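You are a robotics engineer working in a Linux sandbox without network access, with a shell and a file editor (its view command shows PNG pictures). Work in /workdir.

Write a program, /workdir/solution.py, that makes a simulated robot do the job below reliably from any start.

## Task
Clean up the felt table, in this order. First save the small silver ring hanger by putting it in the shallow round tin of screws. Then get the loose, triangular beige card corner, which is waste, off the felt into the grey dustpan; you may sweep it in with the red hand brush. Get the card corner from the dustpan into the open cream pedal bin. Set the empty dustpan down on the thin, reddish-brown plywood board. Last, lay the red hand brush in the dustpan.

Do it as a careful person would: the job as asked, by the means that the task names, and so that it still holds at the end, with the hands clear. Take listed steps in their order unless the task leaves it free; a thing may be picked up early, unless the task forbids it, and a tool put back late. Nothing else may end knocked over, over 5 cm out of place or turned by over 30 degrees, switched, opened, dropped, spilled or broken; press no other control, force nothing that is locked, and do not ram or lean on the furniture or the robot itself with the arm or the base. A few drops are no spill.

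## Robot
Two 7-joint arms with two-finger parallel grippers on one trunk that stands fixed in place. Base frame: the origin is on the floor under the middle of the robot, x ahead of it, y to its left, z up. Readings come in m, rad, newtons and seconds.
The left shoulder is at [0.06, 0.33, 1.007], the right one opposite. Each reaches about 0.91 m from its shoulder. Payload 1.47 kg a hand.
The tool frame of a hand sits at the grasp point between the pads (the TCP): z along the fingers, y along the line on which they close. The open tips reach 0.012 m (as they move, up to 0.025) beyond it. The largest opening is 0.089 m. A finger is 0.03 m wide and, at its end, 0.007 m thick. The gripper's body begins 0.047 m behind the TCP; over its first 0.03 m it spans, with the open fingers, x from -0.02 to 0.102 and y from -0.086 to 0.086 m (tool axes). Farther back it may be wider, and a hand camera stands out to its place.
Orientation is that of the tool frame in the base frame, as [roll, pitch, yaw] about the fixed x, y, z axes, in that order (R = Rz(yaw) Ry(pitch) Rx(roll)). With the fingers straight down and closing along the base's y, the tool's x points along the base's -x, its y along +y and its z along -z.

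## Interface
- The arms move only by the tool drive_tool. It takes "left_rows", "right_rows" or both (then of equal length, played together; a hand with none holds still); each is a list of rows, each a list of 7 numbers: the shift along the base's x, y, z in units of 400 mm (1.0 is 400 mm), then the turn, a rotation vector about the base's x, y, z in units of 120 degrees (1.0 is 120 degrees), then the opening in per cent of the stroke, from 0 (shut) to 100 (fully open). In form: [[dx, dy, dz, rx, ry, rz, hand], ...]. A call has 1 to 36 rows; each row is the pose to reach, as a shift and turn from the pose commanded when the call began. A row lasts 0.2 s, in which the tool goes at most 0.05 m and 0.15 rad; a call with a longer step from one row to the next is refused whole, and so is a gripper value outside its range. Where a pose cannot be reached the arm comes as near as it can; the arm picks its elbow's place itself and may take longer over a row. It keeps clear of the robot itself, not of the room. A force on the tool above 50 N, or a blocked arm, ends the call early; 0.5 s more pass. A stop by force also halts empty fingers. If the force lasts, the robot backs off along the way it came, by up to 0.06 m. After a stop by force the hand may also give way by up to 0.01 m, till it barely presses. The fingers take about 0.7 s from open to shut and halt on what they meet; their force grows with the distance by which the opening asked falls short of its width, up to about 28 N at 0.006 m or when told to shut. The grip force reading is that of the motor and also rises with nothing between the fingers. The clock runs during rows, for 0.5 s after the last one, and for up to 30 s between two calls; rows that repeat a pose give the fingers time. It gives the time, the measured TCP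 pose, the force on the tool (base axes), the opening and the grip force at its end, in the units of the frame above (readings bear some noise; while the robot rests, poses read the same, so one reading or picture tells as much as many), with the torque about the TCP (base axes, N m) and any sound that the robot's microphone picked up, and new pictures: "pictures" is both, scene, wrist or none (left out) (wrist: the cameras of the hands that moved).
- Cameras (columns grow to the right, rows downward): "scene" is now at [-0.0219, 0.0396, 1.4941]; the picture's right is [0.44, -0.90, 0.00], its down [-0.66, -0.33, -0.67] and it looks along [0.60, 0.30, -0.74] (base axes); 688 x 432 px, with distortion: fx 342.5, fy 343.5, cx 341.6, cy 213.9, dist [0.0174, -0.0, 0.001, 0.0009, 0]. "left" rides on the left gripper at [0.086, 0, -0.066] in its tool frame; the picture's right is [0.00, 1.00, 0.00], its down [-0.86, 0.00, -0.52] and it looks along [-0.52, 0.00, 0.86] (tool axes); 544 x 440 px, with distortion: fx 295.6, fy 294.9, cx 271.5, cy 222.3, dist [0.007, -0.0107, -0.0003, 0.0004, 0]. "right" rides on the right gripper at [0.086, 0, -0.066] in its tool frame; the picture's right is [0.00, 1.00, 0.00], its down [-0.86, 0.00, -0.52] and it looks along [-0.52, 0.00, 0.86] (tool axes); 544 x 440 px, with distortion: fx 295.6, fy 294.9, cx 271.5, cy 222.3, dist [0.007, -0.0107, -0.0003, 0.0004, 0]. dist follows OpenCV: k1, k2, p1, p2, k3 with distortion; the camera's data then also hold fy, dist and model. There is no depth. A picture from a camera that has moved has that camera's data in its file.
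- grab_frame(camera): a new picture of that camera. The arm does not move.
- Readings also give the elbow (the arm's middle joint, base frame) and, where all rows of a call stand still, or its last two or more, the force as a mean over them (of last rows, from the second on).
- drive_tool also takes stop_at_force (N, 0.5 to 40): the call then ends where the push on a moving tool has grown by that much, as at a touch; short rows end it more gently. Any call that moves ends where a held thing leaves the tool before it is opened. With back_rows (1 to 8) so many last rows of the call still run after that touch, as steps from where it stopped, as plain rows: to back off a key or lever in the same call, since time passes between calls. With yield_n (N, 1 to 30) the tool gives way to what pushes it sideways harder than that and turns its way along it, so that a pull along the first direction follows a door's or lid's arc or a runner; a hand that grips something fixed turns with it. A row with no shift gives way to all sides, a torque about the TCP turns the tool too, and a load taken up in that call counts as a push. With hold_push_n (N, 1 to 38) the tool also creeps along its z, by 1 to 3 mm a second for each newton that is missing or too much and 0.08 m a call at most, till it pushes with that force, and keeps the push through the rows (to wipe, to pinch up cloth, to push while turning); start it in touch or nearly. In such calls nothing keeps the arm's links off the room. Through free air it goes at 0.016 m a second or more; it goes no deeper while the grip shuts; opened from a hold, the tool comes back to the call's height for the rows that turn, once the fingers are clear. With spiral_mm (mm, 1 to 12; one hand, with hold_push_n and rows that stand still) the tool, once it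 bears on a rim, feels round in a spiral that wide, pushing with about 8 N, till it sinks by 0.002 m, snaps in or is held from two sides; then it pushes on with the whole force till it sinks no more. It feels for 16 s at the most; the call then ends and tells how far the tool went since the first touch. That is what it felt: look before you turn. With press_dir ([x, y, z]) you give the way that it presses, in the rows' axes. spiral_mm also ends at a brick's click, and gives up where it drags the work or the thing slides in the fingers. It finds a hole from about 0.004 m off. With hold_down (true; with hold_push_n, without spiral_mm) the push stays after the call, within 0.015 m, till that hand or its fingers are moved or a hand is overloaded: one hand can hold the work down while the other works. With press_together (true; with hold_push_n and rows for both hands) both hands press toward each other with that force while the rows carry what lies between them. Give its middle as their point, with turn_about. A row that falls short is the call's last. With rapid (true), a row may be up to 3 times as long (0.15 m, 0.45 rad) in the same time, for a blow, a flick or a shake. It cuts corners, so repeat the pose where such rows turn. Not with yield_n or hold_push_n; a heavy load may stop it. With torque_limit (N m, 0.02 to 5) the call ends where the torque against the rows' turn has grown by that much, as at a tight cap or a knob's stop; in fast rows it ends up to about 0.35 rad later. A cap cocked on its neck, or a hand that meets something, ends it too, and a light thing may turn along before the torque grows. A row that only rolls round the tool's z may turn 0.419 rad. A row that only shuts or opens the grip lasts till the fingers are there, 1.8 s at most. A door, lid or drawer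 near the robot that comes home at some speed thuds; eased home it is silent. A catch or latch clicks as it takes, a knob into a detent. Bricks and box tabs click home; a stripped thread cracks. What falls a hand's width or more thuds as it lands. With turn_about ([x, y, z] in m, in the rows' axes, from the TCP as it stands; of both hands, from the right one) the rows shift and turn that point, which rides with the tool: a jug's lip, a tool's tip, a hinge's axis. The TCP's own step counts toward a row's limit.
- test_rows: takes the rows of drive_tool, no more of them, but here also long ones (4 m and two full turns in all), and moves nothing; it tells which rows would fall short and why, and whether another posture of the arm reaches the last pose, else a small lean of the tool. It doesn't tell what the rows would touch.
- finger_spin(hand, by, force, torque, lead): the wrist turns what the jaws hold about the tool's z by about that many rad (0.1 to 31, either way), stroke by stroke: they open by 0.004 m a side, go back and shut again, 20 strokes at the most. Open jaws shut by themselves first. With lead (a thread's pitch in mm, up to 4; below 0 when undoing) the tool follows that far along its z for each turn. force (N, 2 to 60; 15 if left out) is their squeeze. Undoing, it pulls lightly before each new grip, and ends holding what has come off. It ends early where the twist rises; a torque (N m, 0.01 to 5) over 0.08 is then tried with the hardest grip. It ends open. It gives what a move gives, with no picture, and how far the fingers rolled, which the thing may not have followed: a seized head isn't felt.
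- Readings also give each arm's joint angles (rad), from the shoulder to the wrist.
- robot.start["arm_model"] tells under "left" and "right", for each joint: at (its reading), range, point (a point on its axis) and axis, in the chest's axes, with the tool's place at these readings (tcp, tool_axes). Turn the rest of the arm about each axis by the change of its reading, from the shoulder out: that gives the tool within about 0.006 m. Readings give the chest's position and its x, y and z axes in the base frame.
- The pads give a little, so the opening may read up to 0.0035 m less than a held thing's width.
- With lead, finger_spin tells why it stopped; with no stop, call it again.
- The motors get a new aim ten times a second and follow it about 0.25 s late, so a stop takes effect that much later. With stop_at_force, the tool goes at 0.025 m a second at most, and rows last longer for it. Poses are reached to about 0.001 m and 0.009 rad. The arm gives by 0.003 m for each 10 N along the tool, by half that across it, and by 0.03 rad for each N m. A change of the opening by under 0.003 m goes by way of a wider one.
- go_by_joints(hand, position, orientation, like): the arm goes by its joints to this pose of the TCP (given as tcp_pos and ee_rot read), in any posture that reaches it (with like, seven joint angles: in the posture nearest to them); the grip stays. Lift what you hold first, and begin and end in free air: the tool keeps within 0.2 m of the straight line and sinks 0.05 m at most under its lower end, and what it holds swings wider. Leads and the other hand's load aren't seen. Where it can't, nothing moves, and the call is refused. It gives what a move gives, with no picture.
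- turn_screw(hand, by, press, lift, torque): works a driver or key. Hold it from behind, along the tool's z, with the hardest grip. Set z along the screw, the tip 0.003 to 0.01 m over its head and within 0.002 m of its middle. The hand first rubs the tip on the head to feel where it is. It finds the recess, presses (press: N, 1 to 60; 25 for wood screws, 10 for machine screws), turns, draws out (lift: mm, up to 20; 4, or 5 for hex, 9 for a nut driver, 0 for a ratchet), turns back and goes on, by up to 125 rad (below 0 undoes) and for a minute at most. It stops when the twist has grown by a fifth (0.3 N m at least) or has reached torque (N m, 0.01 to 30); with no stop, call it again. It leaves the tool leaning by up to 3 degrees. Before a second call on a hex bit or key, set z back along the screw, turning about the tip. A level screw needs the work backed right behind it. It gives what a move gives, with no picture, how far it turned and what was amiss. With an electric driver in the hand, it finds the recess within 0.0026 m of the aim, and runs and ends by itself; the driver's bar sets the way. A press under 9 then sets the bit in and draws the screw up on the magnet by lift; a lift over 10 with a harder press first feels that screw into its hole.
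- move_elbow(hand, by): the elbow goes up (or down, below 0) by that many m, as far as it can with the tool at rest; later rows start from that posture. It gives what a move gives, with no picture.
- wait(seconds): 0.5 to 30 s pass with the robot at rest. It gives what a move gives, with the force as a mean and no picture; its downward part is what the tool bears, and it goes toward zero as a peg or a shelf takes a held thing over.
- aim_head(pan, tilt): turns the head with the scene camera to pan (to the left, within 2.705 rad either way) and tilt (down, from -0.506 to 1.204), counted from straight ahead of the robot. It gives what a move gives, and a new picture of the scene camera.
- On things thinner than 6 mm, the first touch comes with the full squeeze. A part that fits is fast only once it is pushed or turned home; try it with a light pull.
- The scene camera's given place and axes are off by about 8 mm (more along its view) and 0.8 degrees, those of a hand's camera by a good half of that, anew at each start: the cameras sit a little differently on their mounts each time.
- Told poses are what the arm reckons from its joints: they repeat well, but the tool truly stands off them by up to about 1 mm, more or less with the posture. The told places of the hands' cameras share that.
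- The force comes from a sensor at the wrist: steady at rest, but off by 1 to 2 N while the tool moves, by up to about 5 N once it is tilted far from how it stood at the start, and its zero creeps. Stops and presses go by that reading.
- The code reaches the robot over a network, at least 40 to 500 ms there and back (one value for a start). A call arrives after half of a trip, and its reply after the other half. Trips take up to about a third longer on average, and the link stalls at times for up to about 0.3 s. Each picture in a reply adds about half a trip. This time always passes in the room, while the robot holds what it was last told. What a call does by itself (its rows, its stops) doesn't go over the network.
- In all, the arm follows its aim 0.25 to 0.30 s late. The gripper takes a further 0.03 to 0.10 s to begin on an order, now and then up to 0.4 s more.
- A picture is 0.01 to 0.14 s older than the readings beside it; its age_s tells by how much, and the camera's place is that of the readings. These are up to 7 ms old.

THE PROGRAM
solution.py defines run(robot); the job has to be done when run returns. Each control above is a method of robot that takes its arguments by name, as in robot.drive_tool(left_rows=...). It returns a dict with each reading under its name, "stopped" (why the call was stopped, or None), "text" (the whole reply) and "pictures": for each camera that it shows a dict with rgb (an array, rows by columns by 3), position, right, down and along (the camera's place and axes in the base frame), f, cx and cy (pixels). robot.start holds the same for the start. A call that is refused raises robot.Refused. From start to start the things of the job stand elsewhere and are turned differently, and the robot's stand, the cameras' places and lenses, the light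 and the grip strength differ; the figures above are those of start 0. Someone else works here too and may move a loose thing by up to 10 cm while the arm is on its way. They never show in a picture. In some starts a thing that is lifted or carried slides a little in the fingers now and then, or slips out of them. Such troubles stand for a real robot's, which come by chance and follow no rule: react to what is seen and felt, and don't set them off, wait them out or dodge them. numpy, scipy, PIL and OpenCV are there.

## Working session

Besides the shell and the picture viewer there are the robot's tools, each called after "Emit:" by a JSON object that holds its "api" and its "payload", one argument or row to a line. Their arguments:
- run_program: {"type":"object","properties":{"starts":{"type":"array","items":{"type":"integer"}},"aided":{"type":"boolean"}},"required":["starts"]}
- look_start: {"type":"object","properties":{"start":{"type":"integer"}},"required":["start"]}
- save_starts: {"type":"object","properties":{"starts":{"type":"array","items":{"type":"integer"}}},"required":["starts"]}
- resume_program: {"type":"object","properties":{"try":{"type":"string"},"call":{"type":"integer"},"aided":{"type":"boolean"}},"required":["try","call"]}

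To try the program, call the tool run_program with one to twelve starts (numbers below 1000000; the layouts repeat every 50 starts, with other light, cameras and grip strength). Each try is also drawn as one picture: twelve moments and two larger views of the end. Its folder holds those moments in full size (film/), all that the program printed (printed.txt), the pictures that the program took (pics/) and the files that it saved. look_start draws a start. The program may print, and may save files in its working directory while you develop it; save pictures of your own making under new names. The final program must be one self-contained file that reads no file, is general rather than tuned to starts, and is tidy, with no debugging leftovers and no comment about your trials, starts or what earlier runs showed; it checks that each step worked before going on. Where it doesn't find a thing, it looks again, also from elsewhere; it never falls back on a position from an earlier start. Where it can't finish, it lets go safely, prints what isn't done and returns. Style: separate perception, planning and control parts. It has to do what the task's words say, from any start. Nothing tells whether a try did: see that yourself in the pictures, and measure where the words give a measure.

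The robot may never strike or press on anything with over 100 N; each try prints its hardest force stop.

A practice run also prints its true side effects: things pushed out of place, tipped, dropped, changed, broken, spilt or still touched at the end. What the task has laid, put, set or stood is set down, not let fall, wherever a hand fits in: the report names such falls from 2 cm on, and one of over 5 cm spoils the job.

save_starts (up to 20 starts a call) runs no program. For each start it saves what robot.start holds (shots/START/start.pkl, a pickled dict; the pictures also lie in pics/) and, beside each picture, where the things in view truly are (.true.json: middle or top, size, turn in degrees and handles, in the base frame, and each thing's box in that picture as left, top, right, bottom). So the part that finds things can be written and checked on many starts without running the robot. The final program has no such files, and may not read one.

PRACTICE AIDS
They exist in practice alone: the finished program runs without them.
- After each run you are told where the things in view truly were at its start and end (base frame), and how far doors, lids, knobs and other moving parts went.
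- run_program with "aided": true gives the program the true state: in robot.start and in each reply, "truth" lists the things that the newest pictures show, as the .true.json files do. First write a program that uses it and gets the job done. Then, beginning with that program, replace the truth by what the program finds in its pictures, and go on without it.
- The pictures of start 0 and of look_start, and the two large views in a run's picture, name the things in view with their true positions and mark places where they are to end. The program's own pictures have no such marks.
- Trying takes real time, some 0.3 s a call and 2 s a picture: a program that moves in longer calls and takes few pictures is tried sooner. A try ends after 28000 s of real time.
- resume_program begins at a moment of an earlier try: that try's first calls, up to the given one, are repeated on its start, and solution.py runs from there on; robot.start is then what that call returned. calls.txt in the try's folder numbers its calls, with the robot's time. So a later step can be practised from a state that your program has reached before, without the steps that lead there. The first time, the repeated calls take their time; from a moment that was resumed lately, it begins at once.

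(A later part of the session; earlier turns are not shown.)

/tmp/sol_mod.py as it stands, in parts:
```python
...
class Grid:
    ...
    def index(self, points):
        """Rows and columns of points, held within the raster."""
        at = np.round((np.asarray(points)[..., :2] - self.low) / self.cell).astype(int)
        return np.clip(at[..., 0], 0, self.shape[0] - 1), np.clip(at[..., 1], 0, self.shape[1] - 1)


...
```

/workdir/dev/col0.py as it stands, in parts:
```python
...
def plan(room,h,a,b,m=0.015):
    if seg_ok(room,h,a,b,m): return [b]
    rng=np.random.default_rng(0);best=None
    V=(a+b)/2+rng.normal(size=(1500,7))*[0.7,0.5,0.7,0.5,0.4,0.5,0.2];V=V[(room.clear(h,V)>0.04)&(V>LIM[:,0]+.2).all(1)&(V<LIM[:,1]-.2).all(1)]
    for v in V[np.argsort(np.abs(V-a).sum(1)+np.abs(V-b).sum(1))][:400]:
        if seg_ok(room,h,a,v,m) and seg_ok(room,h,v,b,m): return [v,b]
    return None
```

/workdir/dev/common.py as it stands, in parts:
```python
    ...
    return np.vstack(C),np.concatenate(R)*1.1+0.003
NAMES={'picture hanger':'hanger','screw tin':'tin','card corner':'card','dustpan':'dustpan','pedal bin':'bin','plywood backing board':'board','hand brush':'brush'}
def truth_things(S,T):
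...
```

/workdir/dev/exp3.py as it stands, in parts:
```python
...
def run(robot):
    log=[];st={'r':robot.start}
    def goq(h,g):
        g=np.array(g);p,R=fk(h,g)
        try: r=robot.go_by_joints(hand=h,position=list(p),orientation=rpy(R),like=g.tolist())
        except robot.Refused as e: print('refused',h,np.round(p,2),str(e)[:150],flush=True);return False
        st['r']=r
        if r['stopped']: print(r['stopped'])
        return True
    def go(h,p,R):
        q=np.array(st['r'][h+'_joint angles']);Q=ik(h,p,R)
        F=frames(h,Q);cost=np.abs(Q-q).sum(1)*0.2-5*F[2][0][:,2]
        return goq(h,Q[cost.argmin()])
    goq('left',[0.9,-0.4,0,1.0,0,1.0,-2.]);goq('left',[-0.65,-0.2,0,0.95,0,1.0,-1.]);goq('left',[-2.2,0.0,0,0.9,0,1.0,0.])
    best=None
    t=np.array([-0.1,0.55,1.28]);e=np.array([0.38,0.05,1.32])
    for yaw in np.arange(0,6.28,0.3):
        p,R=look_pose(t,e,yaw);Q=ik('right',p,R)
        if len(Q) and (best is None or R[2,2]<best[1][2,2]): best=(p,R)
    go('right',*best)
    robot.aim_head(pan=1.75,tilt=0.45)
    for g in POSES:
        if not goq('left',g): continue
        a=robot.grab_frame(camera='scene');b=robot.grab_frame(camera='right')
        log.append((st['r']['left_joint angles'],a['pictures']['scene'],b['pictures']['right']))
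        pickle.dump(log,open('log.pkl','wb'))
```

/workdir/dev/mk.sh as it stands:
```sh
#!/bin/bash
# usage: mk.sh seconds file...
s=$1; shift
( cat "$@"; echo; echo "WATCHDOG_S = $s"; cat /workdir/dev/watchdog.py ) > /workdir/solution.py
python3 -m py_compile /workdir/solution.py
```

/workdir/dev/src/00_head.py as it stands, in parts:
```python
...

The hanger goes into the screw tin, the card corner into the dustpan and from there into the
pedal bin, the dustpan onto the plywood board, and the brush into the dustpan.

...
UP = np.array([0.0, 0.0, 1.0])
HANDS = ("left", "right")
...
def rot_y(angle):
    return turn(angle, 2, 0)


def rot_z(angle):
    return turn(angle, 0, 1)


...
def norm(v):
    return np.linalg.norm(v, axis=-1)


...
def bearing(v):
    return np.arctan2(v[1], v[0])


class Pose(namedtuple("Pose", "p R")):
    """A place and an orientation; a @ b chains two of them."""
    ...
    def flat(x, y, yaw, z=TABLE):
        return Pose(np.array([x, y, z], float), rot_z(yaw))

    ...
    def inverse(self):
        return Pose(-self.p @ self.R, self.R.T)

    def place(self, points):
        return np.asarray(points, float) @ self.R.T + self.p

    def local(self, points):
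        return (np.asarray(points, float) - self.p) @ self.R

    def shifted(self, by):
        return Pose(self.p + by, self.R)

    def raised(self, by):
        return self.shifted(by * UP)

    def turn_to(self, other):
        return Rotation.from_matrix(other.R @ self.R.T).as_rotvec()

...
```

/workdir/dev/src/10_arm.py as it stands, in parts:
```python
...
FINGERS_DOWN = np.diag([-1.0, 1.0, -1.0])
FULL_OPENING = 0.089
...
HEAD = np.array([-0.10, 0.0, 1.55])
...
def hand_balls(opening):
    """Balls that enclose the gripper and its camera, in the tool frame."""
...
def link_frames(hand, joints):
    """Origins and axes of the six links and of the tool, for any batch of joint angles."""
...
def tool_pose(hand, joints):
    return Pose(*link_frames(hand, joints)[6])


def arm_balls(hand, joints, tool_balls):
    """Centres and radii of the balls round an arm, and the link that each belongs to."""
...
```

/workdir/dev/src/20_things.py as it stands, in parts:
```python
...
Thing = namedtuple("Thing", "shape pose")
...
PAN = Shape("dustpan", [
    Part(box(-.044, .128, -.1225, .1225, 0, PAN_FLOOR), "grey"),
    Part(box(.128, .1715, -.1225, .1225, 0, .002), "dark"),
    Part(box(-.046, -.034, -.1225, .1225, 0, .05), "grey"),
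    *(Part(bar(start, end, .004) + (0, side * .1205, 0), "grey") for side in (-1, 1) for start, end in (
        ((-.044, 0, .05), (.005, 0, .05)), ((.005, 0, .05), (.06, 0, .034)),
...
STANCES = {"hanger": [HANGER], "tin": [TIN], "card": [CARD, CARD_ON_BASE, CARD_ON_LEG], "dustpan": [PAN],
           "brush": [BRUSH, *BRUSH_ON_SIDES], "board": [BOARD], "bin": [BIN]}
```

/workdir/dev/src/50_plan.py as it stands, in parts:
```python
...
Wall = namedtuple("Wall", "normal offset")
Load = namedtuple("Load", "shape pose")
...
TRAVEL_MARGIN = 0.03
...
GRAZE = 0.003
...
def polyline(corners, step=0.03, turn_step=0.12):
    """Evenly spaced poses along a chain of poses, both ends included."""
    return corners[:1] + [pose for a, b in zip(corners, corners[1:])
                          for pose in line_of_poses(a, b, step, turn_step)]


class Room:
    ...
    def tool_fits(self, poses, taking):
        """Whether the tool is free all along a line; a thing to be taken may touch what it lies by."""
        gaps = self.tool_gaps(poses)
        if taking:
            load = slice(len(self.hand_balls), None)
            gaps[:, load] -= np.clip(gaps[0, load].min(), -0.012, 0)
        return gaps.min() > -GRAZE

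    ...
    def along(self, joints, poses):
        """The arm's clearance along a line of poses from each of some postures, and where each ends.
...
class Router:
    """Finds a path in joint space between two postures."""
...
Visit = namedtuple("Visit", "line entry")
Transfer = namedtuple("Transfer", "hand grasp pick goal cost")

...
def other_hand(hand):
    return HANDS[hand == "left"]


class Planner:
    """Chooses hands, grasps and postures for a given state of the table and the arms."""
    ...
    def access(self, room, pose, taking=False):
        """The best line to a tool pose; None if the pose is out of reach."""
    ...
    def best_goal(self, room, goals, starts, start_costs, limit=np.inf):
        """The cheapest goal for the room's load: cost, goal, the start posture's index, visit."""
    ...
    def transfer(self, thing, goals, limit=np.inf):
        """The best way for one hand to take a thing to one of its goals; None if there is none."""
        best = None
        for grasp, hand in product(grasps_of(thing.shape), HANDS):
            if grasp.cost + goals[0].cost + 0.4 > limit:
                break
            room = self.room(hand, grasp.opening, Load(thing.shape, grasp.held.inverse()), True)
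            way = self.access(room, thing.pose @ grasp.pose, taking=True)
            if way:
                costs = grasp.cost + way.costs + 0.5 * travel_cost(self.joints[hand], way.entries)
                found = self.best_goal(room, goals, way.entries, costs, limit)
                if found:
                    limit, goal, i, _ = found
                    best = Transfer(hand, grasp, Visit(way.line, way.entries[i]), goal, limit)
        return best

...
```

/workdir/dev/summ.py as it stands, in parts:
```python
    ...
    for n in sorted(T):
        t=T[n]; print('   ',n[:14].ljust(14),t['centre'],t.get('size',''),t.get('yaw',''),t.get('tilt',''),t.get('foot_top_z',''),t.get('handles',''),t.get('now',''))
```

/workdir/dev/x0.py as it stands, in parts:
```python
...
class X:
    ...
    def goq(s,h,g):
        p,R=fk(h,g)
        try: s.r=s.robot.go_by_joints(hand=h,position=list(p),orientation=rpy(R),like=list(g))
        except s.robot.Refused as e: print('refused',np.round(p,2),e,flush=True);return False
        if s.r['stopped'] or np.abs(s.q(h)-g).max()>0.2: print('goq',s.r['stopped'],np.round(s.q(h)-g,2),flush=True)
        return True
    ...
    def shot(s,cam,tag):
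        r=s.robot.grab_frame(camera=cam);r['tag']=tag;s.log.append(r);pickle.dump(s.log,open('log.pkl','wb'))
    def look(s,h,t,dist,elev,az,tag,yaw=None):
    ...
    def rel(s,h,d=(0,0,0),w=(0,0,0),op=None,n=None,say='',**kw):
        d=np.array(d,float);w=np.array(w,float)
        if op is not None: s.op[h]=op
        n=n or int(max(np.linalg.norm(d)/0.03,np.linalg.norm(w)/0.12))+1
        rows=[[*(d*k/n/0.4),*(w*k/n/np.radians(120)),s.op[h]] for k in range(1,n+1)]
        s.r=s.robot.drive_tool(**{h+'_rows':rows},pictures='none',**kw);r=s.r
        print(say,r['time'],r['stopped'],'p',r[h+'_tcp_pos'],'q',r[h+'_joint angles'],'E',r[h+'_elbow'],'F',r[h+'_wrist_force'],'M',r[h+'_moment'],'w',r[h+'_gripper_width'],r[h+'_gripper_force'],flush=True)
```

```bash
cd /workdir; cat > dev/src/60_control.py <<'E'


# ======================================================================================
# Control
# ======================================================================================

class Mishap(Trouble):
    """Something went otherwise than planned; the step can be tried again."""


class Arms:
    """Gives the robot its orders and keeps its latest readings."""

    def __init__(self, robot):
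        self.robot, self.readings = robot, dict(robot.start)
        self.opening = {hand: self.width(hand) for hand in HANDS}

    def call(self, control, **arguments):
        reply = getattr(self.robot, control)(**arguments)
        self.readings.update(reply)
        return reply

    def joints(self, hand):
        return np.array(self.readings[f"{hand}_joint angles"])

    def pose(self, hand):
        return Pose(np.array(self.readings[f"{hand}_tcp_pos"]),
                    Rotation.from_euler("xyz", self.readings[f"{hand}_ee_rot"]).as_matrix())

    def width(self, hand):
        return self.readings[f"{hand}_gripper_width"]

    def balls(self):
        """Centres and radii of balls round both arms as they stand."""
        arms = [arm_balls(hand, self.joints(hand), hand_balls(self.width(hand))) for hand in HANDS]
        return np.vstack([arm[0] for arm in arms]), np.concatenate([arm[1] for arm in arms])

    def play(self, hand, rows, **options):
        """Play rows of (shift, turn, opening); True if nothing stopped them."""
        scaled = [[*(shift / 0.4), *(spin / np.radians(120)), min(100.0, 100 * opening / FULL_OPENING)]
                  for shift, spin, opening in rows]
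        return not self.call("drive_tool", **{f"{hand}_rows": scaled}, pictures="none", **options)["stopped"]

    def drive(self, hand, corners, step=0.022, **options):
        """Take the tool along straight lines through some poses; True if nothing stopped it."""
        poses = polyline([self.pose(hand), *corners], step, 0.09)[1:]
        for first in range(0, len(poses), 36):
            start = self.pose(hand)
            rows = [(pose.p - start.p, start.turn_to(pose), self.opening[hand]) for pose in poses[first:first + 36]]
            if not self.play(hand, rows, **options):
                return False
        return True

    def set_opening(self, hand, opening, steps=1):
        openings = np.linspace(self.width(hand), opening, steps + 1)[1:]
        self.opening[hand] = opening
        self.play(hand, [(np.zeros(3), np.zeros(3), max(value, 0.0)) for value in openings])

    def go(self, hand, joints):
        """Move by the joints; False if the robot finds no way there."""
        pose = tool_pose(hand, joints)
        try:
            reply = self.call("go_by_joints", hand=hand, position=pose.p.tolist(), like=joints.tolist(),
                              orientation=Rotation.from_matrix(pose.R).as_euler("xyz").tolist())
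        except self.robot.Refused:
            return False
        if reply["stopped"]:
            raise Mishap("a move was stopped on its way")
        return True

    def match_elbow(self, hand, joints):
        """Bring the elbow to the height that it has in a posture."""
        rise = link_frames(hand, joints)[2][0][2] - link_frames(hand, self.joints(hand))[2][0][2]
        if abs(rise) > 0.005:
            self.call("move_elbow", hand=hand, by=float(rise))


class Handler:
    """Takes things and sets them down, looking again at every stage."""

    HOVER = 0.04

    def __init__(self, arms, eyes):
        self.arms, self.eyes = arms, eyes
        self.hand, self.load, self.held_width = None, None, 0.0
        self.rng = np.random.default_rng(0)

    def planner(self):
        return Planner(self.eyes.things, self.eyes.walls, {hand: self.arms.joints(hand) for hand in HANDS})

    def room(self, hand):
        load = self.load if hand == self.hand else None
        return self.planner().room(hand, self.arms.width(hand) + (0.02 if load else 0), load)

    def travel(self, hand, goal):
        """Go to a posture by the joints, round everything that is in the way."""
        margin = TRAVEL_MARGIN
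        for _ in range(8):
            router = Router(self.room(hand), self.arms.joints(hand), goal, margin, self.rng)
            path = router.path()
            if path is None:
                margin /= 2
                if margin < 0.005:
                    break
            elif self.pass_through(hand, router, path):
                return
        raise Mishap("no free way for the arm")

    def pass_through(self, hand, router, path):
        """Follow a path for as long as the arm keeps to it; True at its end."""
        for k, node in enumerate(path):
            here = self.arms.joints(hand)
            if k and not router.free(here, node):
                return False
            if not (self.arms.go(hand, node) or self.arms.go(hand, (here + node) / 2) and self.arms.go(hand, node)):
                return False
            self.check_load()
        return True

    def use(self, hand):
        """Make a hand the working one, with the other arm out of its way."""
        if hand != self.hand:
            self.rest(other_hand(hand))
            self.hand = hand

    def rest(self, hand):
        self.travel(hand, self.planner().rest(hand))

    def check_load(self):
        if self.load and self.arms.width(self.hand) < 0.45 * self.held_width:
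            name, self.load = self.load.shape.name, None
            self.eyes.lose(name)
            raise Mishap(f"the {name} slipped out of the fingers")

    def line_is_free(self, room, line, taking):
        """Whether the arm, as it stands, can take the tool along a line."""
        corners = [self.arms.pose(self.hand), *line]
        clearance = room.along(self.arms.joints(self.hand)[None], polyline(corners, 0.03))[0][0]
        return clearance > -GRAZE and room.tool_fits(polyline(corners, 0.015)[::-1], taking)

    def enter(self, visit, room, taking):
        """Go to the outer end of a line, in a posture in which the line is free."""
        self.travel(self.hand, visit.entry)
        if not self.line_is_free(room, visit.line, taking):
            self.arms.match_elbow(self.hand, visit.entry)

    def leave(self, line):
        """Back out along a line from wherever the tool stands on it."""
        here = self.arms.pose(self.hand)
        self.arms.drive(self.hand, [pose for pose in line[::-1] if pose.p[2] > here.p[2] + 0.002] or [line[0]])

    def take(self, plan):
        """Pick up a thing as planned."""
        hand, grasp, line = plan.hand, plan.grasp, plan.pick.line
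        shape = plan.shape
        load = Load(shape, grasp.held.inverse())
        self.use(hand)
        self.arms.set_opening(hand, grasp.opening)
        self.enter(plan.pick, self.planner().room(hand, grasp.opening, load), True)
        try:
            for hovering in (False, True):
                if not self.eyes.check(hand, shape.name) or self.eyes.things[shape.name].shape is not shape:
                    raise Mishap(f"the {shape.name} is not where it was")
                line = moved_line(line, self.eyes.things[shape.name].pose @ grasp.pose)
                rest = line[-1:] if hovering else line[1:-1] + [line[-1].raised(self.HOVER), line[-1]]
                if not self.line_is_free(self.planner().room(hand, grasp.opening, load), rest, True):
                    raise Mishap(f"the way to the {shape.name} is not free")
                if not hovering and not self.arms.drive(hand, rest[:-1]):
                    raise Mishap("the hand met something")
            self.arms.drive(hand, [line[-1].raised(self.HOVER - 0.008), line[-1]], stop_at_force=4)
            if norm(self.arms.pose(hand).p - line[-1].p) > 0.004:
                raise Mishap(f"the hand did not get down to the {shape.name}")
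            self.arms.set_opening(hand, 0.0, steps=2 + int(60 * grasp.opening))
            self.held_width = self.arms.width(hand)
            if not 0.5 * grasp.width < self.held_width < grasp.width + 0.012:
                self.arms.set_opening(hand, grasp.opening)
                raise Mishap(f"the fingers did not get hold of the {shape.name}")
        except Mishap:
            self.leave(line)
            raise
        self.load = load
        self.leave(line)
        self.check_load()

    def put(self, target, goals_for, touch):
        """Take the load to the best of its goals, and let go of it there."""
        for _ in range(5):
            room = self.room(self.hand)
            seen = self.eyes.things[target]
            found = self.planner().best_goal(room, goals_for(self.load.shape, seen),
                                             self.arms.joints(self.hand)[None], np.zeros(1))
            if not found:
                raise Mishap(f"the {target} is out of reach")
            _, goal, _, visit = found
            self.enter(visit, room, False)
            if self.lower(target, seen.pose.inverse() @ goal.pose, visit.line, touch):
                return
        raise Mishap(f"no way to set the {self.load.shape.name} down")

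    def lower(self, target, goal, line, touch):
        """Go down a line to a goal given in the target's frame, and let go; False if that cannot be done."""
        hand = self.hand
        for hovering in (False, True):
            found = self.eyes.check(hand, target, self.load)
            self.load = self.eyes.in_hand(hand, self.load)
            self.check_load()
            aim = self.eyes.things[target].pose @ goal @ self.load.pose.inverse()
            free = found and norm(aim.p - line[-1].p) < 0.035
            if free:
                line = moved_line(line, aim)
                rest = line[-1:] if hovering else line[1:-1] + [line[-1].raised(self.HOVER), line[-1]]
                free = self.line_is_free(self.room(hand), rest, False)
            if not free or not hovering and not self.arms.drive(hand, rest[:-1]):
                self.leave(line)
                return False
        self.arms.drive(hand, [line[-1].raised(self.HOVER - 0.008), line[-1].raised(-0.006 if touch else 0)],
                        stop_at_force=touch or 3)
        self.check_load()
        self.let_go()
        self.leave(line)
        return True

    def let_go(self):
        shape, pose = self.load.shape, self.arms.pose(self.hand) @ self.load.pose
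        self.load = None
        self.arms.set_opening(self.hand, self.held_width + min(self.held_width, 0.02), steps=3)
        self.eyes.expect(shape, pose)


def moved_line(line, end):
    """A line shifted and turned to a new end; a large change is a mishap."""
    if norm(end.p - line[-1].p) > 0.035 or norm(line[-1].turn_to(end)) > 0.6:
        raise Mishap("something has moved")
    return [Pose(pose.p + end.p - line[-1].p, end.R) for pose in line]
E
python3 - <<'E'
p='/workdir/dev/src/50_plan.py';s=open(p).read()
s=s.replace('"hand grasp pick goal cost"','"hand shape grasp pick goal cost"').replace('Transfer(hand, grasp, Visit','Transfer(hand, thing.shape, grasp, Visit')
open(p,'w').write(s)
E
cat > dev/aided.py <<'E'


NAMES={'picture hanger':'hanger','screw tin':'tin','card corner':'card','dustpan':'dustpan','pedal bin':'bin','plywood backing board':'board','hand brush':'brush'}
np.set_printoptions(precision=3,suppress=True,linewidth=220)
class Eyes:
    def __init__(s,arms):
        s.arms=arms;s.things={};s.read(arms.readings)
        pan=s.things['dustpan'].pose;n=-pan.R[:,0];n=n*np.cos(0.13)-UP*np.sin(0.13);s.walls=[Wall(n,pan.place((-(0.85-0.288),0,0))@n)]
    def read(s,r,skip=None):
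        seen=[]
        for t in r.get('truth',[]):
            n=NAMES.get(t['name'])
            if n and n!=skip:
                z=t['foot_top_z'][0];z=0.8 if z<0.8015 else z
                s.things[n]=Thing(STANCES[n][0],Pose.flat(*t['centre'][:2],np.radians(t['yaw']+(135 if n=='card' else 0)),z));seen.append(n)
        return seen
    def check(s,hand,name,load=None):
        s.read(s.arms.call('grab_frame',camera=hand),load and load.shape.name);return True
    def in_hand(s,hand,load): return load
    def lose(s,name): pass
    def expect(s,shape,pose): s.things[shape.name]=Thing(shape,pose)
    def head(s,p):
        d=p-HEAD;s.read(s.arms.call('aim_head',pan=float(bearing(d)),tilt=float(min(1.2,np.arctan2(-d[2],norm(d[:2]))))))
_call=Arms.call;LAST={}
def call(self,control,**a):
    try: r=_call(self,control,**a)
    except self.robot.Refused as e: print('REFUSED',control,e);raise
    h=a.get('hand') or ('left' if 'left_rows' in a else 'right' if 'right_rows' in a else None);o='%6.1f %s '%(r.get('time',0),control[:5])
    if h: o+='%s p%s w%.4f F%s M%s '%(h[0],self.pose(h).p,self.width(h),r[h+'_wrist_force'],r[h+'_moment'])
    if 'like' in a: o+='dq%s '%(self.joints(h)-a['like']).round(2)
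    if r.get('stopped'): o+='STOP '+r['stopped'][:110]
    snd=[l for l in r.get('text','').split('\n') if 'sound' in l.lower() or 'thud' in l.lower()]
    if snd: o+=' SOUND %s'%snd
    for t in r.get('truth',[]):
        n=NAMES.get(t['name'])
        if n:
            v=(*t['centre'],t['yaw'],t['tilt'])
            if n in LAST and (norm(np.array(v[:3])-LAST[n][:3])>0.002 or abs(v[3]-LAST[n][3])>1.5 or abs(v[4]-LAST[n][4])>1.5):
                o+=' [%s %s'%(n,v)
                if h: o+=' rel%s'%self.pose(h).local(v[:3])
                o+=']';LAST[n]=v
            LAST.setdefault(n,v)
    print(o,flush=True);return r
Arms.call=call
def run(robot):
    arms=Arms(robot);eyes=Eyes(arms);H=Handler(arms,eyes)
    for name,target,gf,touch in (('hanger','tin',goals_in_tin,0),('card','dustpan',card_goals_in_pan,3),('card','bin',goals_in_bin,0),('dustpan','board',goals_on_board,6),('brush','dustpan',brush_goals_in_pan,6)):
        for attempt in range(4):
            print('=====',name,target,attempt)
            try:
                if not H.load:
                    if name not in eyes.things: print('not seen');break
                    th=eyes.things[name];plan=H.planner().transfer(th,gf(th.shape,eyes.things[target]))
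                    if not plan: print('no plan');break
                    print('plan',plan.hand,'%.1f'%plan.cost,plan.grasp.held.p,'lean %.0f skew %.0f'%(np.degrees(np.arccos(-plan.grasp.pose.R[2,2])),np.degrees(norm(plan.grasp.pose.turn_to(plan.grasp.held)))))
                    H.take(plan);eyes.check(H.hand,name,H.load)
                H.put(target,gf,touch);eyes.check(H.hand,name)
                if target in ('tin','bin'): eyes.things.pop(name,None)
                break
            except Mishap as e:
                print('MISHAP',e);eyes.head(eyes.things[name].pose.p*[1,1,0]+0.8*UP)
    H.rest(H.hand)
E
dev/mk.sh 1200 dev/src/00_head.py dev/src/10_arm.py dev/src/20_things.py dev/src/50_plan.py dev/src/55_goals.py dev/src/60_control.py dev/aided.py
```

```text
(no output)
```

Emit:
{"api": "run_program", "payload": {
  "starts": [1],
  "aided": true
}}

```text
start 1: the program ran to its end; ended at 151 s after 96 calls; force stops 0; side effects: backing board was pushed out of place; picture: runs/009_start1/film.png
truly, at the start (base frame, m): picture hanger middle [0.489, 0.38, 0.807], turned 0.0 degrees; screw tin middle [0.467, 0.003, 0.807], turned -64.0 degrees; card corner middle [0.43, -0.116, 0.813], turned -42.0 degrees; dustpan middle [0.37, 0.288, 0.832], turned -90.0 degrees; pedal bin middle [0.332, 0.667, 0.972], turned -108.0 degrees; plywood backing board middle [0.7, 0.35, 0.802], turned -90.0 degrees; hand brush middle [0.822, 0.647, 0.839], turned -7.0 degrees
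truly, at the end (base frame, m): screw tin middle [0.467, 0.003, 0.807], turned -64.0 degrees; dustpan middle [0.82, 0.385, 0.836], turned 29.0 degrees; pedal bin middle [0.332, 0.667, 0.972], turned -108.0 degrees; plywood backing board middle [0.86, 0.409, 0.802], turned -61.0 degrees; hand brush middle [0.832, 0.408, 0.846], turned -16.0 degrees; pedal bin lid middle [0.472, 0.62, 1.274], turned to 94.0 degrees (shut 0.0, open 94.0); pedal middle [0.19, 0.714, 0.839], turned to -0.0 degrees (shut 0.0, open 6.0)
truly, parts that move: pedal bin lid turns from 0 (shut) to 94 (open) degrees: 94 at the start, 94 to 94 on the way, 94 at the end; stapler handle turns from 0 (shut) to 8 (open) degrees: -0 at the start, -0 to -0 on the way, -0 at the end; pedal turns from 0 (shut) to 6 (open) degrees: -0 at the start, -0 to -0 on the way, -0 at the end; stapler base turns from 170 (shut) to 0 (open) degrees: 0 at the start, 0 to 0 on the way, 0 at the end
, -0.4] M[0.18, -0.13, 0.03]  [dustpan (0.819, 0.385, 0.867, 29.0, 11) rel[0.074 0.002 0.029]]
   0.0 grab_ 
 111.6 drive l p[0.753 0.35  0.852] w0.0216 F[0.9, 0.0, 2.7] M[0.14, -0.01, -0.11]  [dustpan (0.821, 0.385, 0.836, 29.0, 0) rel[0.076 0.002 0.015]]
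 113.6 drive l p[0.753 0.35  0.85 ] w0.0424 F[0.0, -0.2, 0.1] M[0.04, 0.0, 0.0] 
 116.4 drive l p[0.693 0.348 0.97 ] w0.0424 F[-0.4, 0.1, 0.1] M[0.0, -0.06, 0.0] 
   0.0 grab_ 
===== brush dustpan 0
plan left 1.2 [0.031 0.    0.06 ] lean 45 skew 0
 118.3 drive l p[0.693 0.348 0.971] w0.0612 F[-0.2, -0.3, -0.2] M[0.06, -0.03, 0.0] 
 120.3 go_by l p[0.854 0.654 0.975] w0.0612 F[0.3, -1.0, 0.5] M[0.13, 0.09, 0.13] dq[-0.01 -0.03  0.09 -0.02 -0.09 -0.03  0.  ] 
   0.0 grab_ 
 122.3 drive l p[0.854 0.654 0.899] w0.0612 F[0.1, -1.2, 0.5] M[0.13, 0.05, 0.13] 
   0.0 grab_ 
 125.0 drive l p[0.854 0.654 0.861] w0.0612 F[-0.1, -0.9, 0.3] M[0.11, 0.03, 0.11] 
 127.2 drive l p[0.854 0.654 0.861] w0.0368 F[0.4, -0.9, 0.6] M[0.13, 0.11, 0.13]  [brush (0.825, 0.646, 0.839, 11.0, 3) rel[-0.037  0.002 -0.006]]
 129.4 drive l p[0.854 0.654 0.974] w0.0368 F[-0.1, -1.2, -2.2] M[0.15, 0.04, 0.15]  [brush (0.824, 0.647, 0.953, 10.0, 4) rel[-0.037  0.002 -0.007]]
   0.0 grab_ 
 132.2 go_by l p[0.861 0.401 0.982] w0.0368 F[0.2, -0.7, -2.5] M[0.1, 0.03, 0.08] dq[-0.03 -0.04  0.08 -0.01 -0.07 -0.04  0.  ]  [brush (0.831, 0.409, 0.96, -16.0, 3) rel[-0.037  0.001 -0.006]]
   0.0 grab_ 
 135.0 drive l p[0.861 0.397 0.908] w0.0368 F[0.3, -0.7, -2.2] M[0.1, 0.06, 0.07]  [brush (0.832, 0.404, 0.886, -16.0, 4) rel[-0.037  0.001 -0.006]]
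   0.0 grab_ 
 138.2 drive l p[0.861 0.399 0.868] w0.0368 F[0.5, -0.8, -0.1] M[0.08, -0.07, 0.09] STOP stopped in row 3 (left hand): the force on the tool changed by as much as was asked; the commanded pose now li [brush (0.832, 0.406, 0.847, -16.0, 3) rel[-0.036  0.001 -0.006]]
 140.1 drive l p[0.861 0.399 0.868] w0.0564 F[0.0, -0.5, 0.2] M[0.08, 0.02, 0.06]  [brush (0.832, 0.408, 0.846, -16.0, 1) rel[-0.037 -0.    -0.006]]
 142.0 drive l p[0.86  0.399 0.982] w0.0564 F[0.2, -0.7, 0.1] M[0.09, 0.03, 0.07] 
   0.0 grab_ 
 145.7 go_by l p[0.685 0.463 1.495] w0.0564 F[0.5, -2.1, 0.7] M[-0.03, 0.09, 0.27] dq[ 0.04 -0.03  0.08 -0.   -0.1  -0.05  0.01] 
 147.8 go_by l p[0.451 0.503 1.671] w0.0564 F[0.4, -1.3, 0.3] M[-0.11, -0.03, 0.02] dq[ 0.04 -0.01  0.04  0.01 -0.07 -0.02  0.02] 
 150.4 go_by l p[0.212 0.565 1.25 ] w0.0564 F[-0.5, -0.3, 0.1] M[0.05, -0.07, 0.0] dq[ 0.06 -0.03  0.01  0.01 -0.03 -0.03  0.04]
```

```bash
cd /workdir; grep -v "grab_ $" runs/009_start1/printed.txt | head -85 | cut -c1-250
```

```text
===== hanger tin 0
plan left 0.6 [0.01  0.    0.026] lean 0 skew 0
   2.6 go_by r p[ 0.212 -0.565  1.25 ] w0.0888 F[-0.1, -0.1, 0.1] M[0.01, -0.01, 0.0] dq[-0.02  0.02 -0.01  0.    0.01 -0.01 -0.02] 
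   4.2 drive l p[0.224 0.23  1.336] w0.0316 F[0.0, 0.1, 0.1] M[-0.01, 0.0, 0.0] 
   6.1 go_by l p[0.403 0.152 1.098] w0.0316 F[0.2, 0.8, 0.0] M[-0.11, -0.01, 0.04] dq[-0.14  0.01  0.14 -0.    0.    0.01 -0.  ] 
   8.2 go_by l p[0.499 0.38  0.941] w0.0316 F[-0.1, -0.1, -0.1] M[0.01, -0.01, 0.0] dq[ 0.01 -0.02  0.    0.   -0.02 -0.01  0.02] 
  10.2 drive l p[0.498 0.38  0.866] w0.0316 F[-0.1, 0.1, 0.2] M[-0.01, -0.01, 0.0] 
  12.9 drive l p[0.499 0.38  0.827] w0.0316 F[0.0, 0.4, 0.1] M[-0.05, -0.01, 0.01] 
  14.8 drive l p[0.499 0.38  0.827] w0.0153 F[0.1, 0.0, 0.1] M[0.0, 0.01, 0.0]  [hanger (0.489, 0.379, 0.807, -3.0, 3) rel[-0.01  0.    0.02]]
  16.8 drive l p[0.499 0.381 0.942] w0.0153 F[-0.5, 0.2, -0.4] M[-0.02, -0.08, 0.0]  [hanger (0.489, 0.38, 0.922, -3.0, 3) rel[-0.01   0.001  0.02 ]]
  19.3 go_by l p[0.477 0.003 0.954] w0.0153 F[0.0, 0.0, 0.1] M[0.02, -0.01, 0.0] dq[-0.01 -0.04  0.04  0.01 -0.05 -0.03  0.03]  [hanger (0.466, 0.002, 0.935, -3.0, 3) rel[-0.011  0.001  0.019]]
  21.5 drive l p[0.478 0.003 0.879] w0.0153 F[-0.1, 0.0, 0.3] M[0.01, -0.02, 0.0]  [hanger (0.467, 0.003, 0.86, -2.0, 3) rel[-0.011  0.     0.019]]
  24.3 drive l p[0.477 0.003 0.838] w0.0153 F[-0.2, -0.1, 0.0] M[0.01, -0.03, 0.01]  [hanger (0.466, 0.002, 0.819, -3.0, 3) rel[-0.011  0.001  0.019]]
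  26.3 drive l p[0.478 0.003 0.839] w0.0304 F[-0.3, -0.2, 0.0] M[0.03, -0.05, 0.0]  [hanger (0.472, 0.003, 0.813, -7.0, 50) rel[-0.006  0.     0.026]]
  28.3 drive l p[0.477 0.003 0.954] w0.0304 F[-0.4, -0.3, 0.0] M[0.04, -0.06, 0.0] 
===== card dustpan 0
plan left 0.4 [0.    0.019 0.025] lean 0 skew 0
  30.2 drive l p[0.478 0.003 0.954] w0.0636 F[-0.3, -0.3, 0.0] M[0.04, -0.04, 0.01] 
  32.4 go_by l p[ 0.411 -0.117  0.941] w0.0636 F[0.0, -0.2, 0.1] M[0.03, 0.0, 0.0] dq[-0.05 -0.02  0.07  0.   -0.04 -0.01  0.02] 
  34.4 drive l p[ 0.411 -0.117  0.864] w0.0636 F[0.0, -0.1, 0.3] M[0.02, 0.01, 0.01] 
  37.1 drive l p[ 0.411 -0.116  0.826] w0.0636 F[0.1, -0.2, 0.2] M[0.04, 0.02, 0.0] 
  39.7 drive l p[ 0.411 -0.117  0.826] w0.0412 F[-0.1, -0.2, 0.1] M[0.03, -0.02, 0.01]  [card (0.428, -0.117, 0.814, -44.0, 0) rel[ 0.001 -0.017  0.012]]
  41.7 drive l p[ 0.411 -0.117  0.94 ] w0.0412 F[-0.2, 0.0, 0.2] M[0.01, -0.04, 0.0]  [card (0.427, -0.117, 0.928, -44.0, 1) rel[ 0.001 -0.016  0.012]]
  44.7 go_by l p[0.369 0.238 0.943] w0.0412 F[-0.1, -0.2, 0.0] M[0.05, -0.01, 0.0] dq[ 0.02 -0.02 -0.01 -0.   -0.02  0.01  0.02]  [card (0.387, 0.237, 0.93, -47.0, 0) rel[ 0.001 -0.017  0.013]]
  46.7 drive l p[0.37  0.238 0.868] w0.0412 F[-0.3, 0.1, 0.2] M[-0.01, -0.04, 0.01]  [card (0.388, 0.238, 0.856, -47.0, 0) rel[ 0.    -0.017  0.012]]
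  49.7 drive l p[0.37  0.237 0.831] w0.0412 F[-0.4, 0.3, 0.7] M[-0.01, 0.0, 0.0] STOP stopped in row 3 (left hand): the force on the tool changed by as much as was asked; the commanded pose now li [card (0.387, 0.237, 0.818, -47.0, 1) rel[ 0.    -0.0
  51.7 drive l p[0.37  0.237 0.83 ] w0.0612 F[-0.2, -0.2, 0.3] M[0.03, -0.03, 0.0] 
  53.7 drive l p[0.37  0.238 0.944] w0.0612 F[-0.3, -0.3, -0.1] M[0.05, -0.06, 0.01] 
===== card bin 0
plan left 0.3 [0.    0.019 0.025] lean 0 skew 0
  55.5 drive l p[0.37  0.238 0.943] w0.0640 F[0.0, -0.1, -0.1] M[0.02, 0.0, 0.0] 
  56.6 go_by l p[0.367 0.238 0.943] w0.0640 F[-0.1, -0.1, 0.0] M[0.02, -0.02, 0.0] dq[-0.05  0.04  0.03  0.01  0.04 -0.02 -0.03] 
  58.6 drive l p[0.368 0.237 0.868] w0.0640 F[-0.1, 0.0, 0.2] M[0.01, -0.01, 0.0] 
  61.4 drive l p[0.368 0.238 0.828] w0.0640 F[0.0, 0.0, 0.1] M[0.01, 0.0, 0.0] 
  63.7 drive l p[0.368 0.237 0.829] w0.0412 F[0.1, 0.0, 0.2] M[0.02, 0.02, 0.0] 
  65.7 drive l p[0.368 0.238 0.944] w0.0412 F[0.2, -0.1, 0.1] M[0.04, 0.02, 0.0]  [card (0.385, 0.238, 0.933, -49.0, 1) rel[-0.    -0.017  0.011]]
  69.2 go_by l p[0.352 0.412 1.312] w0.0412 F[-0.1, -0.5, -0.2] M[0.09, -0.02, 0.04] dq[-0.02  0.01 -0.    0.    0.01 -0.01 -0.01]  [card (0.372, 0.41, 1.308, -57.0, 23) rel[-0.001 -0.017  0.012]]
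  70.9 go_by l p[0.305 0.632 1.347] w0.0412 F[0.4, -1.1, 0.2] M[0.14, 0.05, 0.08] dq[-0.03  0.01 -0.03  0.01  0.04 -0.02 -0.01]  [card (0.326, 0.633, 1.344, -49.0, 27) rel[-0.001 -0.018  0.012]]
  72.3 go_by l p[0.309 0.674 1.242] w0.0412 F[0.0, -0.2, 0.0] M[0.04, -0.02, 0.01] dq[-0.02  0.02 -0.02  0.01  0.03 -0.02 -0.01]  [card (0.327, 0.675, 1.23, -46.0, 1) rel[-0.001 -0.018  0.012]]
  74.3 drive l p[0.307 0.675 1.167] w0.0412 F[0.0, -0.1, 0.1] M[0.02, 0.0, 0.01]  [card (0.326, 0.675, 1.155, -47.0, 0) rel[-0.    -0.019  0.012]]
  77.0 drive l p[0.309 0.675 1.126] w0.0412 F[-0.3, 0.3, 0.1] M[-0.03, -0.06, 0.01]  [card (0.327, 0.675, 1.114, -47.0, 0) rel[-0.    -0.018  0.012]]
  78.8 drive l p[0.309 0.674 1.126] w0.0608 F[0.1, -0.1, 0.1] M[0.03, 0.01, 0.0]  SOUND ['heard: thud'] [card (0.359, 0.684, 0.837, -15.0, 0) rel[-0.009 -0.051  0.289]]
  80.8 drive l p[0.308 0.675 1.242] w0.0608 F[-0.2, -0.1, 0.1] M[0.03, -0.03, 0.01] 
===== dustpan board 0
plan left 0.7 [-0.075  0.     0.052] lean 0 skew 0
  83.3 drive l p[0.308 0.675 1.242] w0.0480 F[-0.2, -0.1, 0.0] M[0.03, -0.03, 0.01] 
  87.1 go_by l p[0.271 0.373 1.214] w0.0480 F[-0.3, 0.9, 0.2] M[-0.05, -0.05, 0.11] dq[-0.06 -0.    0.06 -0.   -0.    0.    0.  ] 
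  89.5 go_by l p[0.369 0.363 0.967] w0.0480 F[0.1, 0.0, -0.2] M[0.01, 0.01, 0.0] dq[ 0.03 -0.03 -0.01  0.01 -0.02 -0.03  0.02] 
  91.5 drive l p[0.371 0.362 0.892] w0.0480 F[-0.2, -0.2, 0.0] M[0.04, -0.04, 0.01] 
  94.2 drive l p[0.37  0.363 0.852] w0.0480 F[-0.2, -0.1, 0.1] M[0.03, -0.04, 0.0] 
  96.4 drive l p[0.37  0.363 0.853] w0.0220 F[-0.4, -0.4, 0.1] M[0.08, -0.14, -0.01] 
  98.4 drive l p[0.37  0.363 0.967] w0.0220 F[-0.5, 0.0, -1.5] M[0.09, -0.06, -0.02]  [dustpan (0.369, 0.296, 0.915, -91.0, 31) rel[0.068 0.    0.052]]
 101.4 go_by l p[0.7   0.425 0.971] w0.0220 F[-0.3, -0.2, -2.3] M[0.16, -0.05, -0.02] dq[-0.01 -0.04  0.07  0.   -0.07 -0.03  0.02]  [dustpan (0.7, 0.357, 0.919, -90.0, 31) rel[ 0.068 -0.     0.052]] [board (0.859, 0.409, 0.802, -61.0, 0) rel[ 0.016 
 102.8 drive l p[0.7   0.425 0.971] w0.0220 F[-0.3, 0.2, -2.2] M[0.11, -0.11, 0.01] 
 106.2 go_by l p[0.692 0.348 0.971] w0.0220 F[-0.2, 0.1, -1.4] M[-0.09, -0.03, -0.05] dq[-0.01 -0.04  0.07  0.   -0.07 -0.03  0.02]  [dustpan (0.751, 0.378, 0.919, 28.0, 31) rel[0.066 0.002 0.052]]
 108.6 drive l p[0.753 0.35  0.896] w0.0220 F[-0.1, 0.0, -0.4] M[0.18, -0.13, 0.03]  [dustpan (0.819, 0.385, 0.867, 29.0, 11) rel[0.074 0.002 0.029]]
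 111.6 drive l p[0.753 0.35  0.852] w0.0216 F[0.9, 0.0, 2.7] M[0.14, -0.01, -0.11]  [dustpan (0.821, 0.385, 0.836, 29.0, 0) rel[0.076 0.002 0.015]]
 113.6 drive l p[0.753 0.35  0.85 ] w0.0424 F[0.0, -0.2, 0.1] M[0.04, 0.0, 0.0] 
 116.4 drive l p[0.693 0.348 0.97 ] w0.0424 F[-0.4, 0.1, 0.1] M[0.0, -0.06, 0.0] 
===== brush dustpan 0
plan left 1.2 [0.031 0.    0.06 ] lean 45 skew 0
 118.3 drive l p[0.693 0.348 0.971] w0.0612 F[-0.2, -0.3, -0.2] M[0.06, -0.03, 0.0] 
 120.3 go_by l p[0.854 0.654 0.975] w0.0612 F[0.3, -1.0, 0.5] M[0.13, 0.09, 0.13] dq[-0.01 -0.03  0.09 -0.02 -0.09 -0.03  0.  ] 
 122.3 drive l p[0.854 0.654 0.899] w0.0612 F[0.1, -1.2, 0.5] M[0.13, 0.05, 0.13] 
 125.0 drive l p[0.854 0.654 0.861] w0.0612 F[-0.1, -0.9, 0.3] M[0.11, 0.03, 0.11] 
 127.2 drive l p[0.854 0.654 0.861] w0.0368 F[0.4, -0.9, 0.6] M[0.13, 0.11, 0.13]  [brush (0.825, 0.646, 0.839, 11.0, 3) rel[-0.037  0.002 -0.006]]
 129.4 drive l p[0.854 0.654 0.974] w0.0368 F[-0.1, -1.2, -2.2] M[0.15, 0.04, 0.15]  [brush (0.824, 0.647, 0.953, 10.0, 4) rel[-0.037  0.002 -0.007]]
 132.2 go_by l p[0.861 0.401 0.982] w0.0368 F[0.2, -0.7, -2.5] M[0.1, 0.03, 0.08] dq[-0.03 -0.04  0.08 -0.01 -0.07 -0.04  0.  ]  [brush (0.831, 0.409, 0.96, -16.0, 3) rel[-0.037  0.001 -0.006]]
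 135.0 drive l p[0.861 0.397 0.908] w0.0368 F[0.3, -0.7, -2.2] M[0.1, 0.06, 0.07]  [brush (0.832, 0.404, 0.886, -16.0, 4) rel[-0.037  0.001 -0.006]]
 138.2 drive l p[0.861 0.399 0.868] w0.0368 F[0.5, -0.8, -0.1] M[0.08, -0.07, 0.09] STOP stopped in row 3 (left hand): the force on the tool changed by as much as was asked; the commanded pose now li [brush (0.832, 0.406, 0.847, -16.0, 3) rel[-0.036 
 140.1 drive l p[0.861 0.399 0.868] w0.0564 F[0.0, -0.5, 0.2] M[0.08, 0.02, 0.06]  [brush (0.832, 0.408, 0.846, -16.0, 1) rel[-0.037 -0.    -0.006]]
 142.0 drive l p[0.86  0.399 0.982] w0.0564 F[0.2, -0.7, 0.1] M[0.09, 0.03, 0.07] 
 145.7 go_by l p[0.685 0.463 1.495] w0.0564 F[0.5, -2.1, 0.7] M[-0.03, 0.09, 0.27] dq[ 0.04 -0.03  0.08 -0.   -0.1  -0.05  0.01] 
 147.8 go_by l p[0.451 0.503 1.671] w0.0564 F[0.4, -1.3, 0.3] M[-0.11, -0.03, 0.02] dq[ 0.04 -0.01  0.04  0.01 -0.07 -0.02  0.02] 
 150.4 go_by l p[0.212 0.565 1.25 ] w0.0564 F[-0.5, -0.3, 0.1] M[0.05, -0.07, 0.0] dq[ 0.06 -0.03  0.01  0.01 -0.03 -0.03  0.04] 
```

View /workdir/runs/009_start1/film.png

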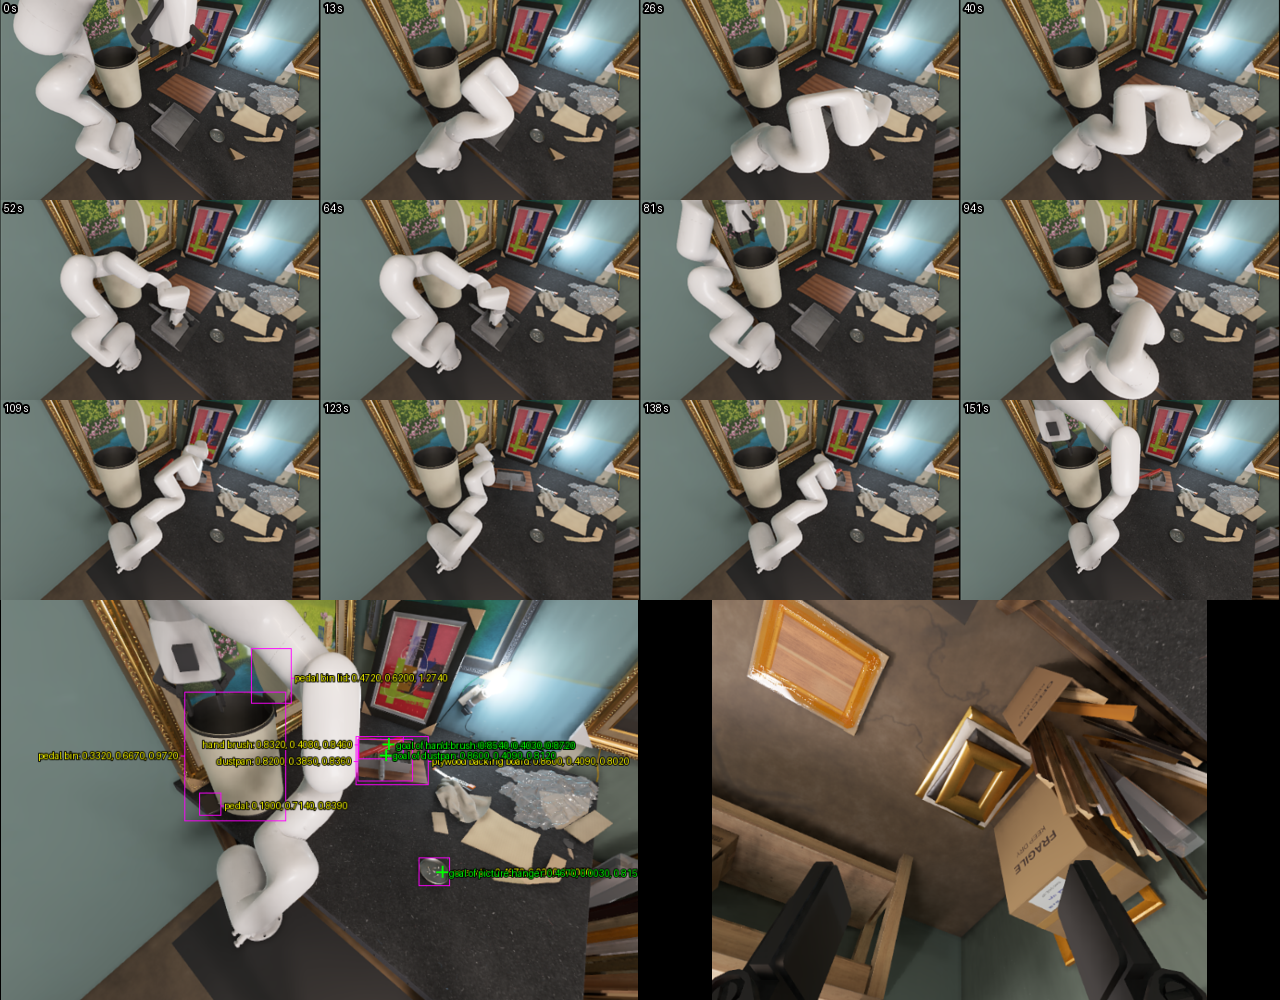

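```bash
cd /workdir; python3 - <<'E'
s=open('dev/aided.py').read();i=s.index('def run(robot):')
open('dev/aided_lib.py','w').write(s[:i]);open('dev/aided_run.py','w').write(s[i:])
E
rm dev/aided.py
cat > dev/exp6.py <<'E'
def run(robot):
    arms=Arms(robot);eyes=Eyes(arms);H=Handler(arms,eyes);H.use('left');h='left'
    for tag,pt,yaw,lean,op in (('side',(.04,-.1205,.012),0,0,.025),('side2',(.02,-.1205,.012),0,30,.025),('back',(-.044,.035,.022),np.pi/2,0,.04),('backfar',(-.044,.08,.022),np.pi/2,0,.04),('h45',(-.075,0,.046),0,-45,.048),('h30',(-.075,0,.046),0,30,.048),('hdeep',(-.066,0,.03),0,0,.048)):
        print('=====',tag);pan=eyes.things['dustpan'];best=None
        for flip in (0,np.pi):
            R=rot_z(yaw)@rot_y(np.radians(lean))@rot_z(flip)@FINGERS_DOWN
            g=Pose(np.array(pt)-(0.02 if 'h' not in tag else 0.002)*R[:,2],R);load=Load(PAN,g.inverse())
            w=H.planner().access(H.planner().room(h,op,load),pan.pose@g,True)
            if w and (best is None or w.costs.min()<best[0].costs.min()): best=(w,g,load)
        if not best: print('no access');continue
        w,g,load=best;arms.set_opening(h,op);H.travel(h,w.entries[w.costs.argmin()]);end=w.line[-1]
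        arms.drive(h,w.line[1:-1]+[end.raised(.035)]);arms.drive(h,[end],stop_at_force=4);arms.set_opening(h,0,3);arms.call('grab_frame',camera=h)
        arms.drive(h,[end.raised(.05)]);arms.call('wait',seconds=1.5);arms.drive(h,[end.raised(.1)]);arms.drive(h,[end.raised(.1).shifted([.03,-.06,0]),end.raised(.1)],step=.035);arms.call('grab_frame',camera=h)
        print('grip force',arms.readings['left_gripper_force'])
        arms.drive(h,[end.raised(.02)]);arms.drive(h,[end.raised(-.004)],stop_at_force=6);arms.set_opening(h,op,3);H.leave(w.line);eyes.read(arms.readings)
E
dev/mk.sh 1200 dev/src/00_head.py dev/src/10_arm.py dev/src/20_things.py dev/src/50_plan.py dev/src/55_goals.py dev/src/60_control.py dev/aided_lib.py dev/exp6.py
```

```text
(no output)
```

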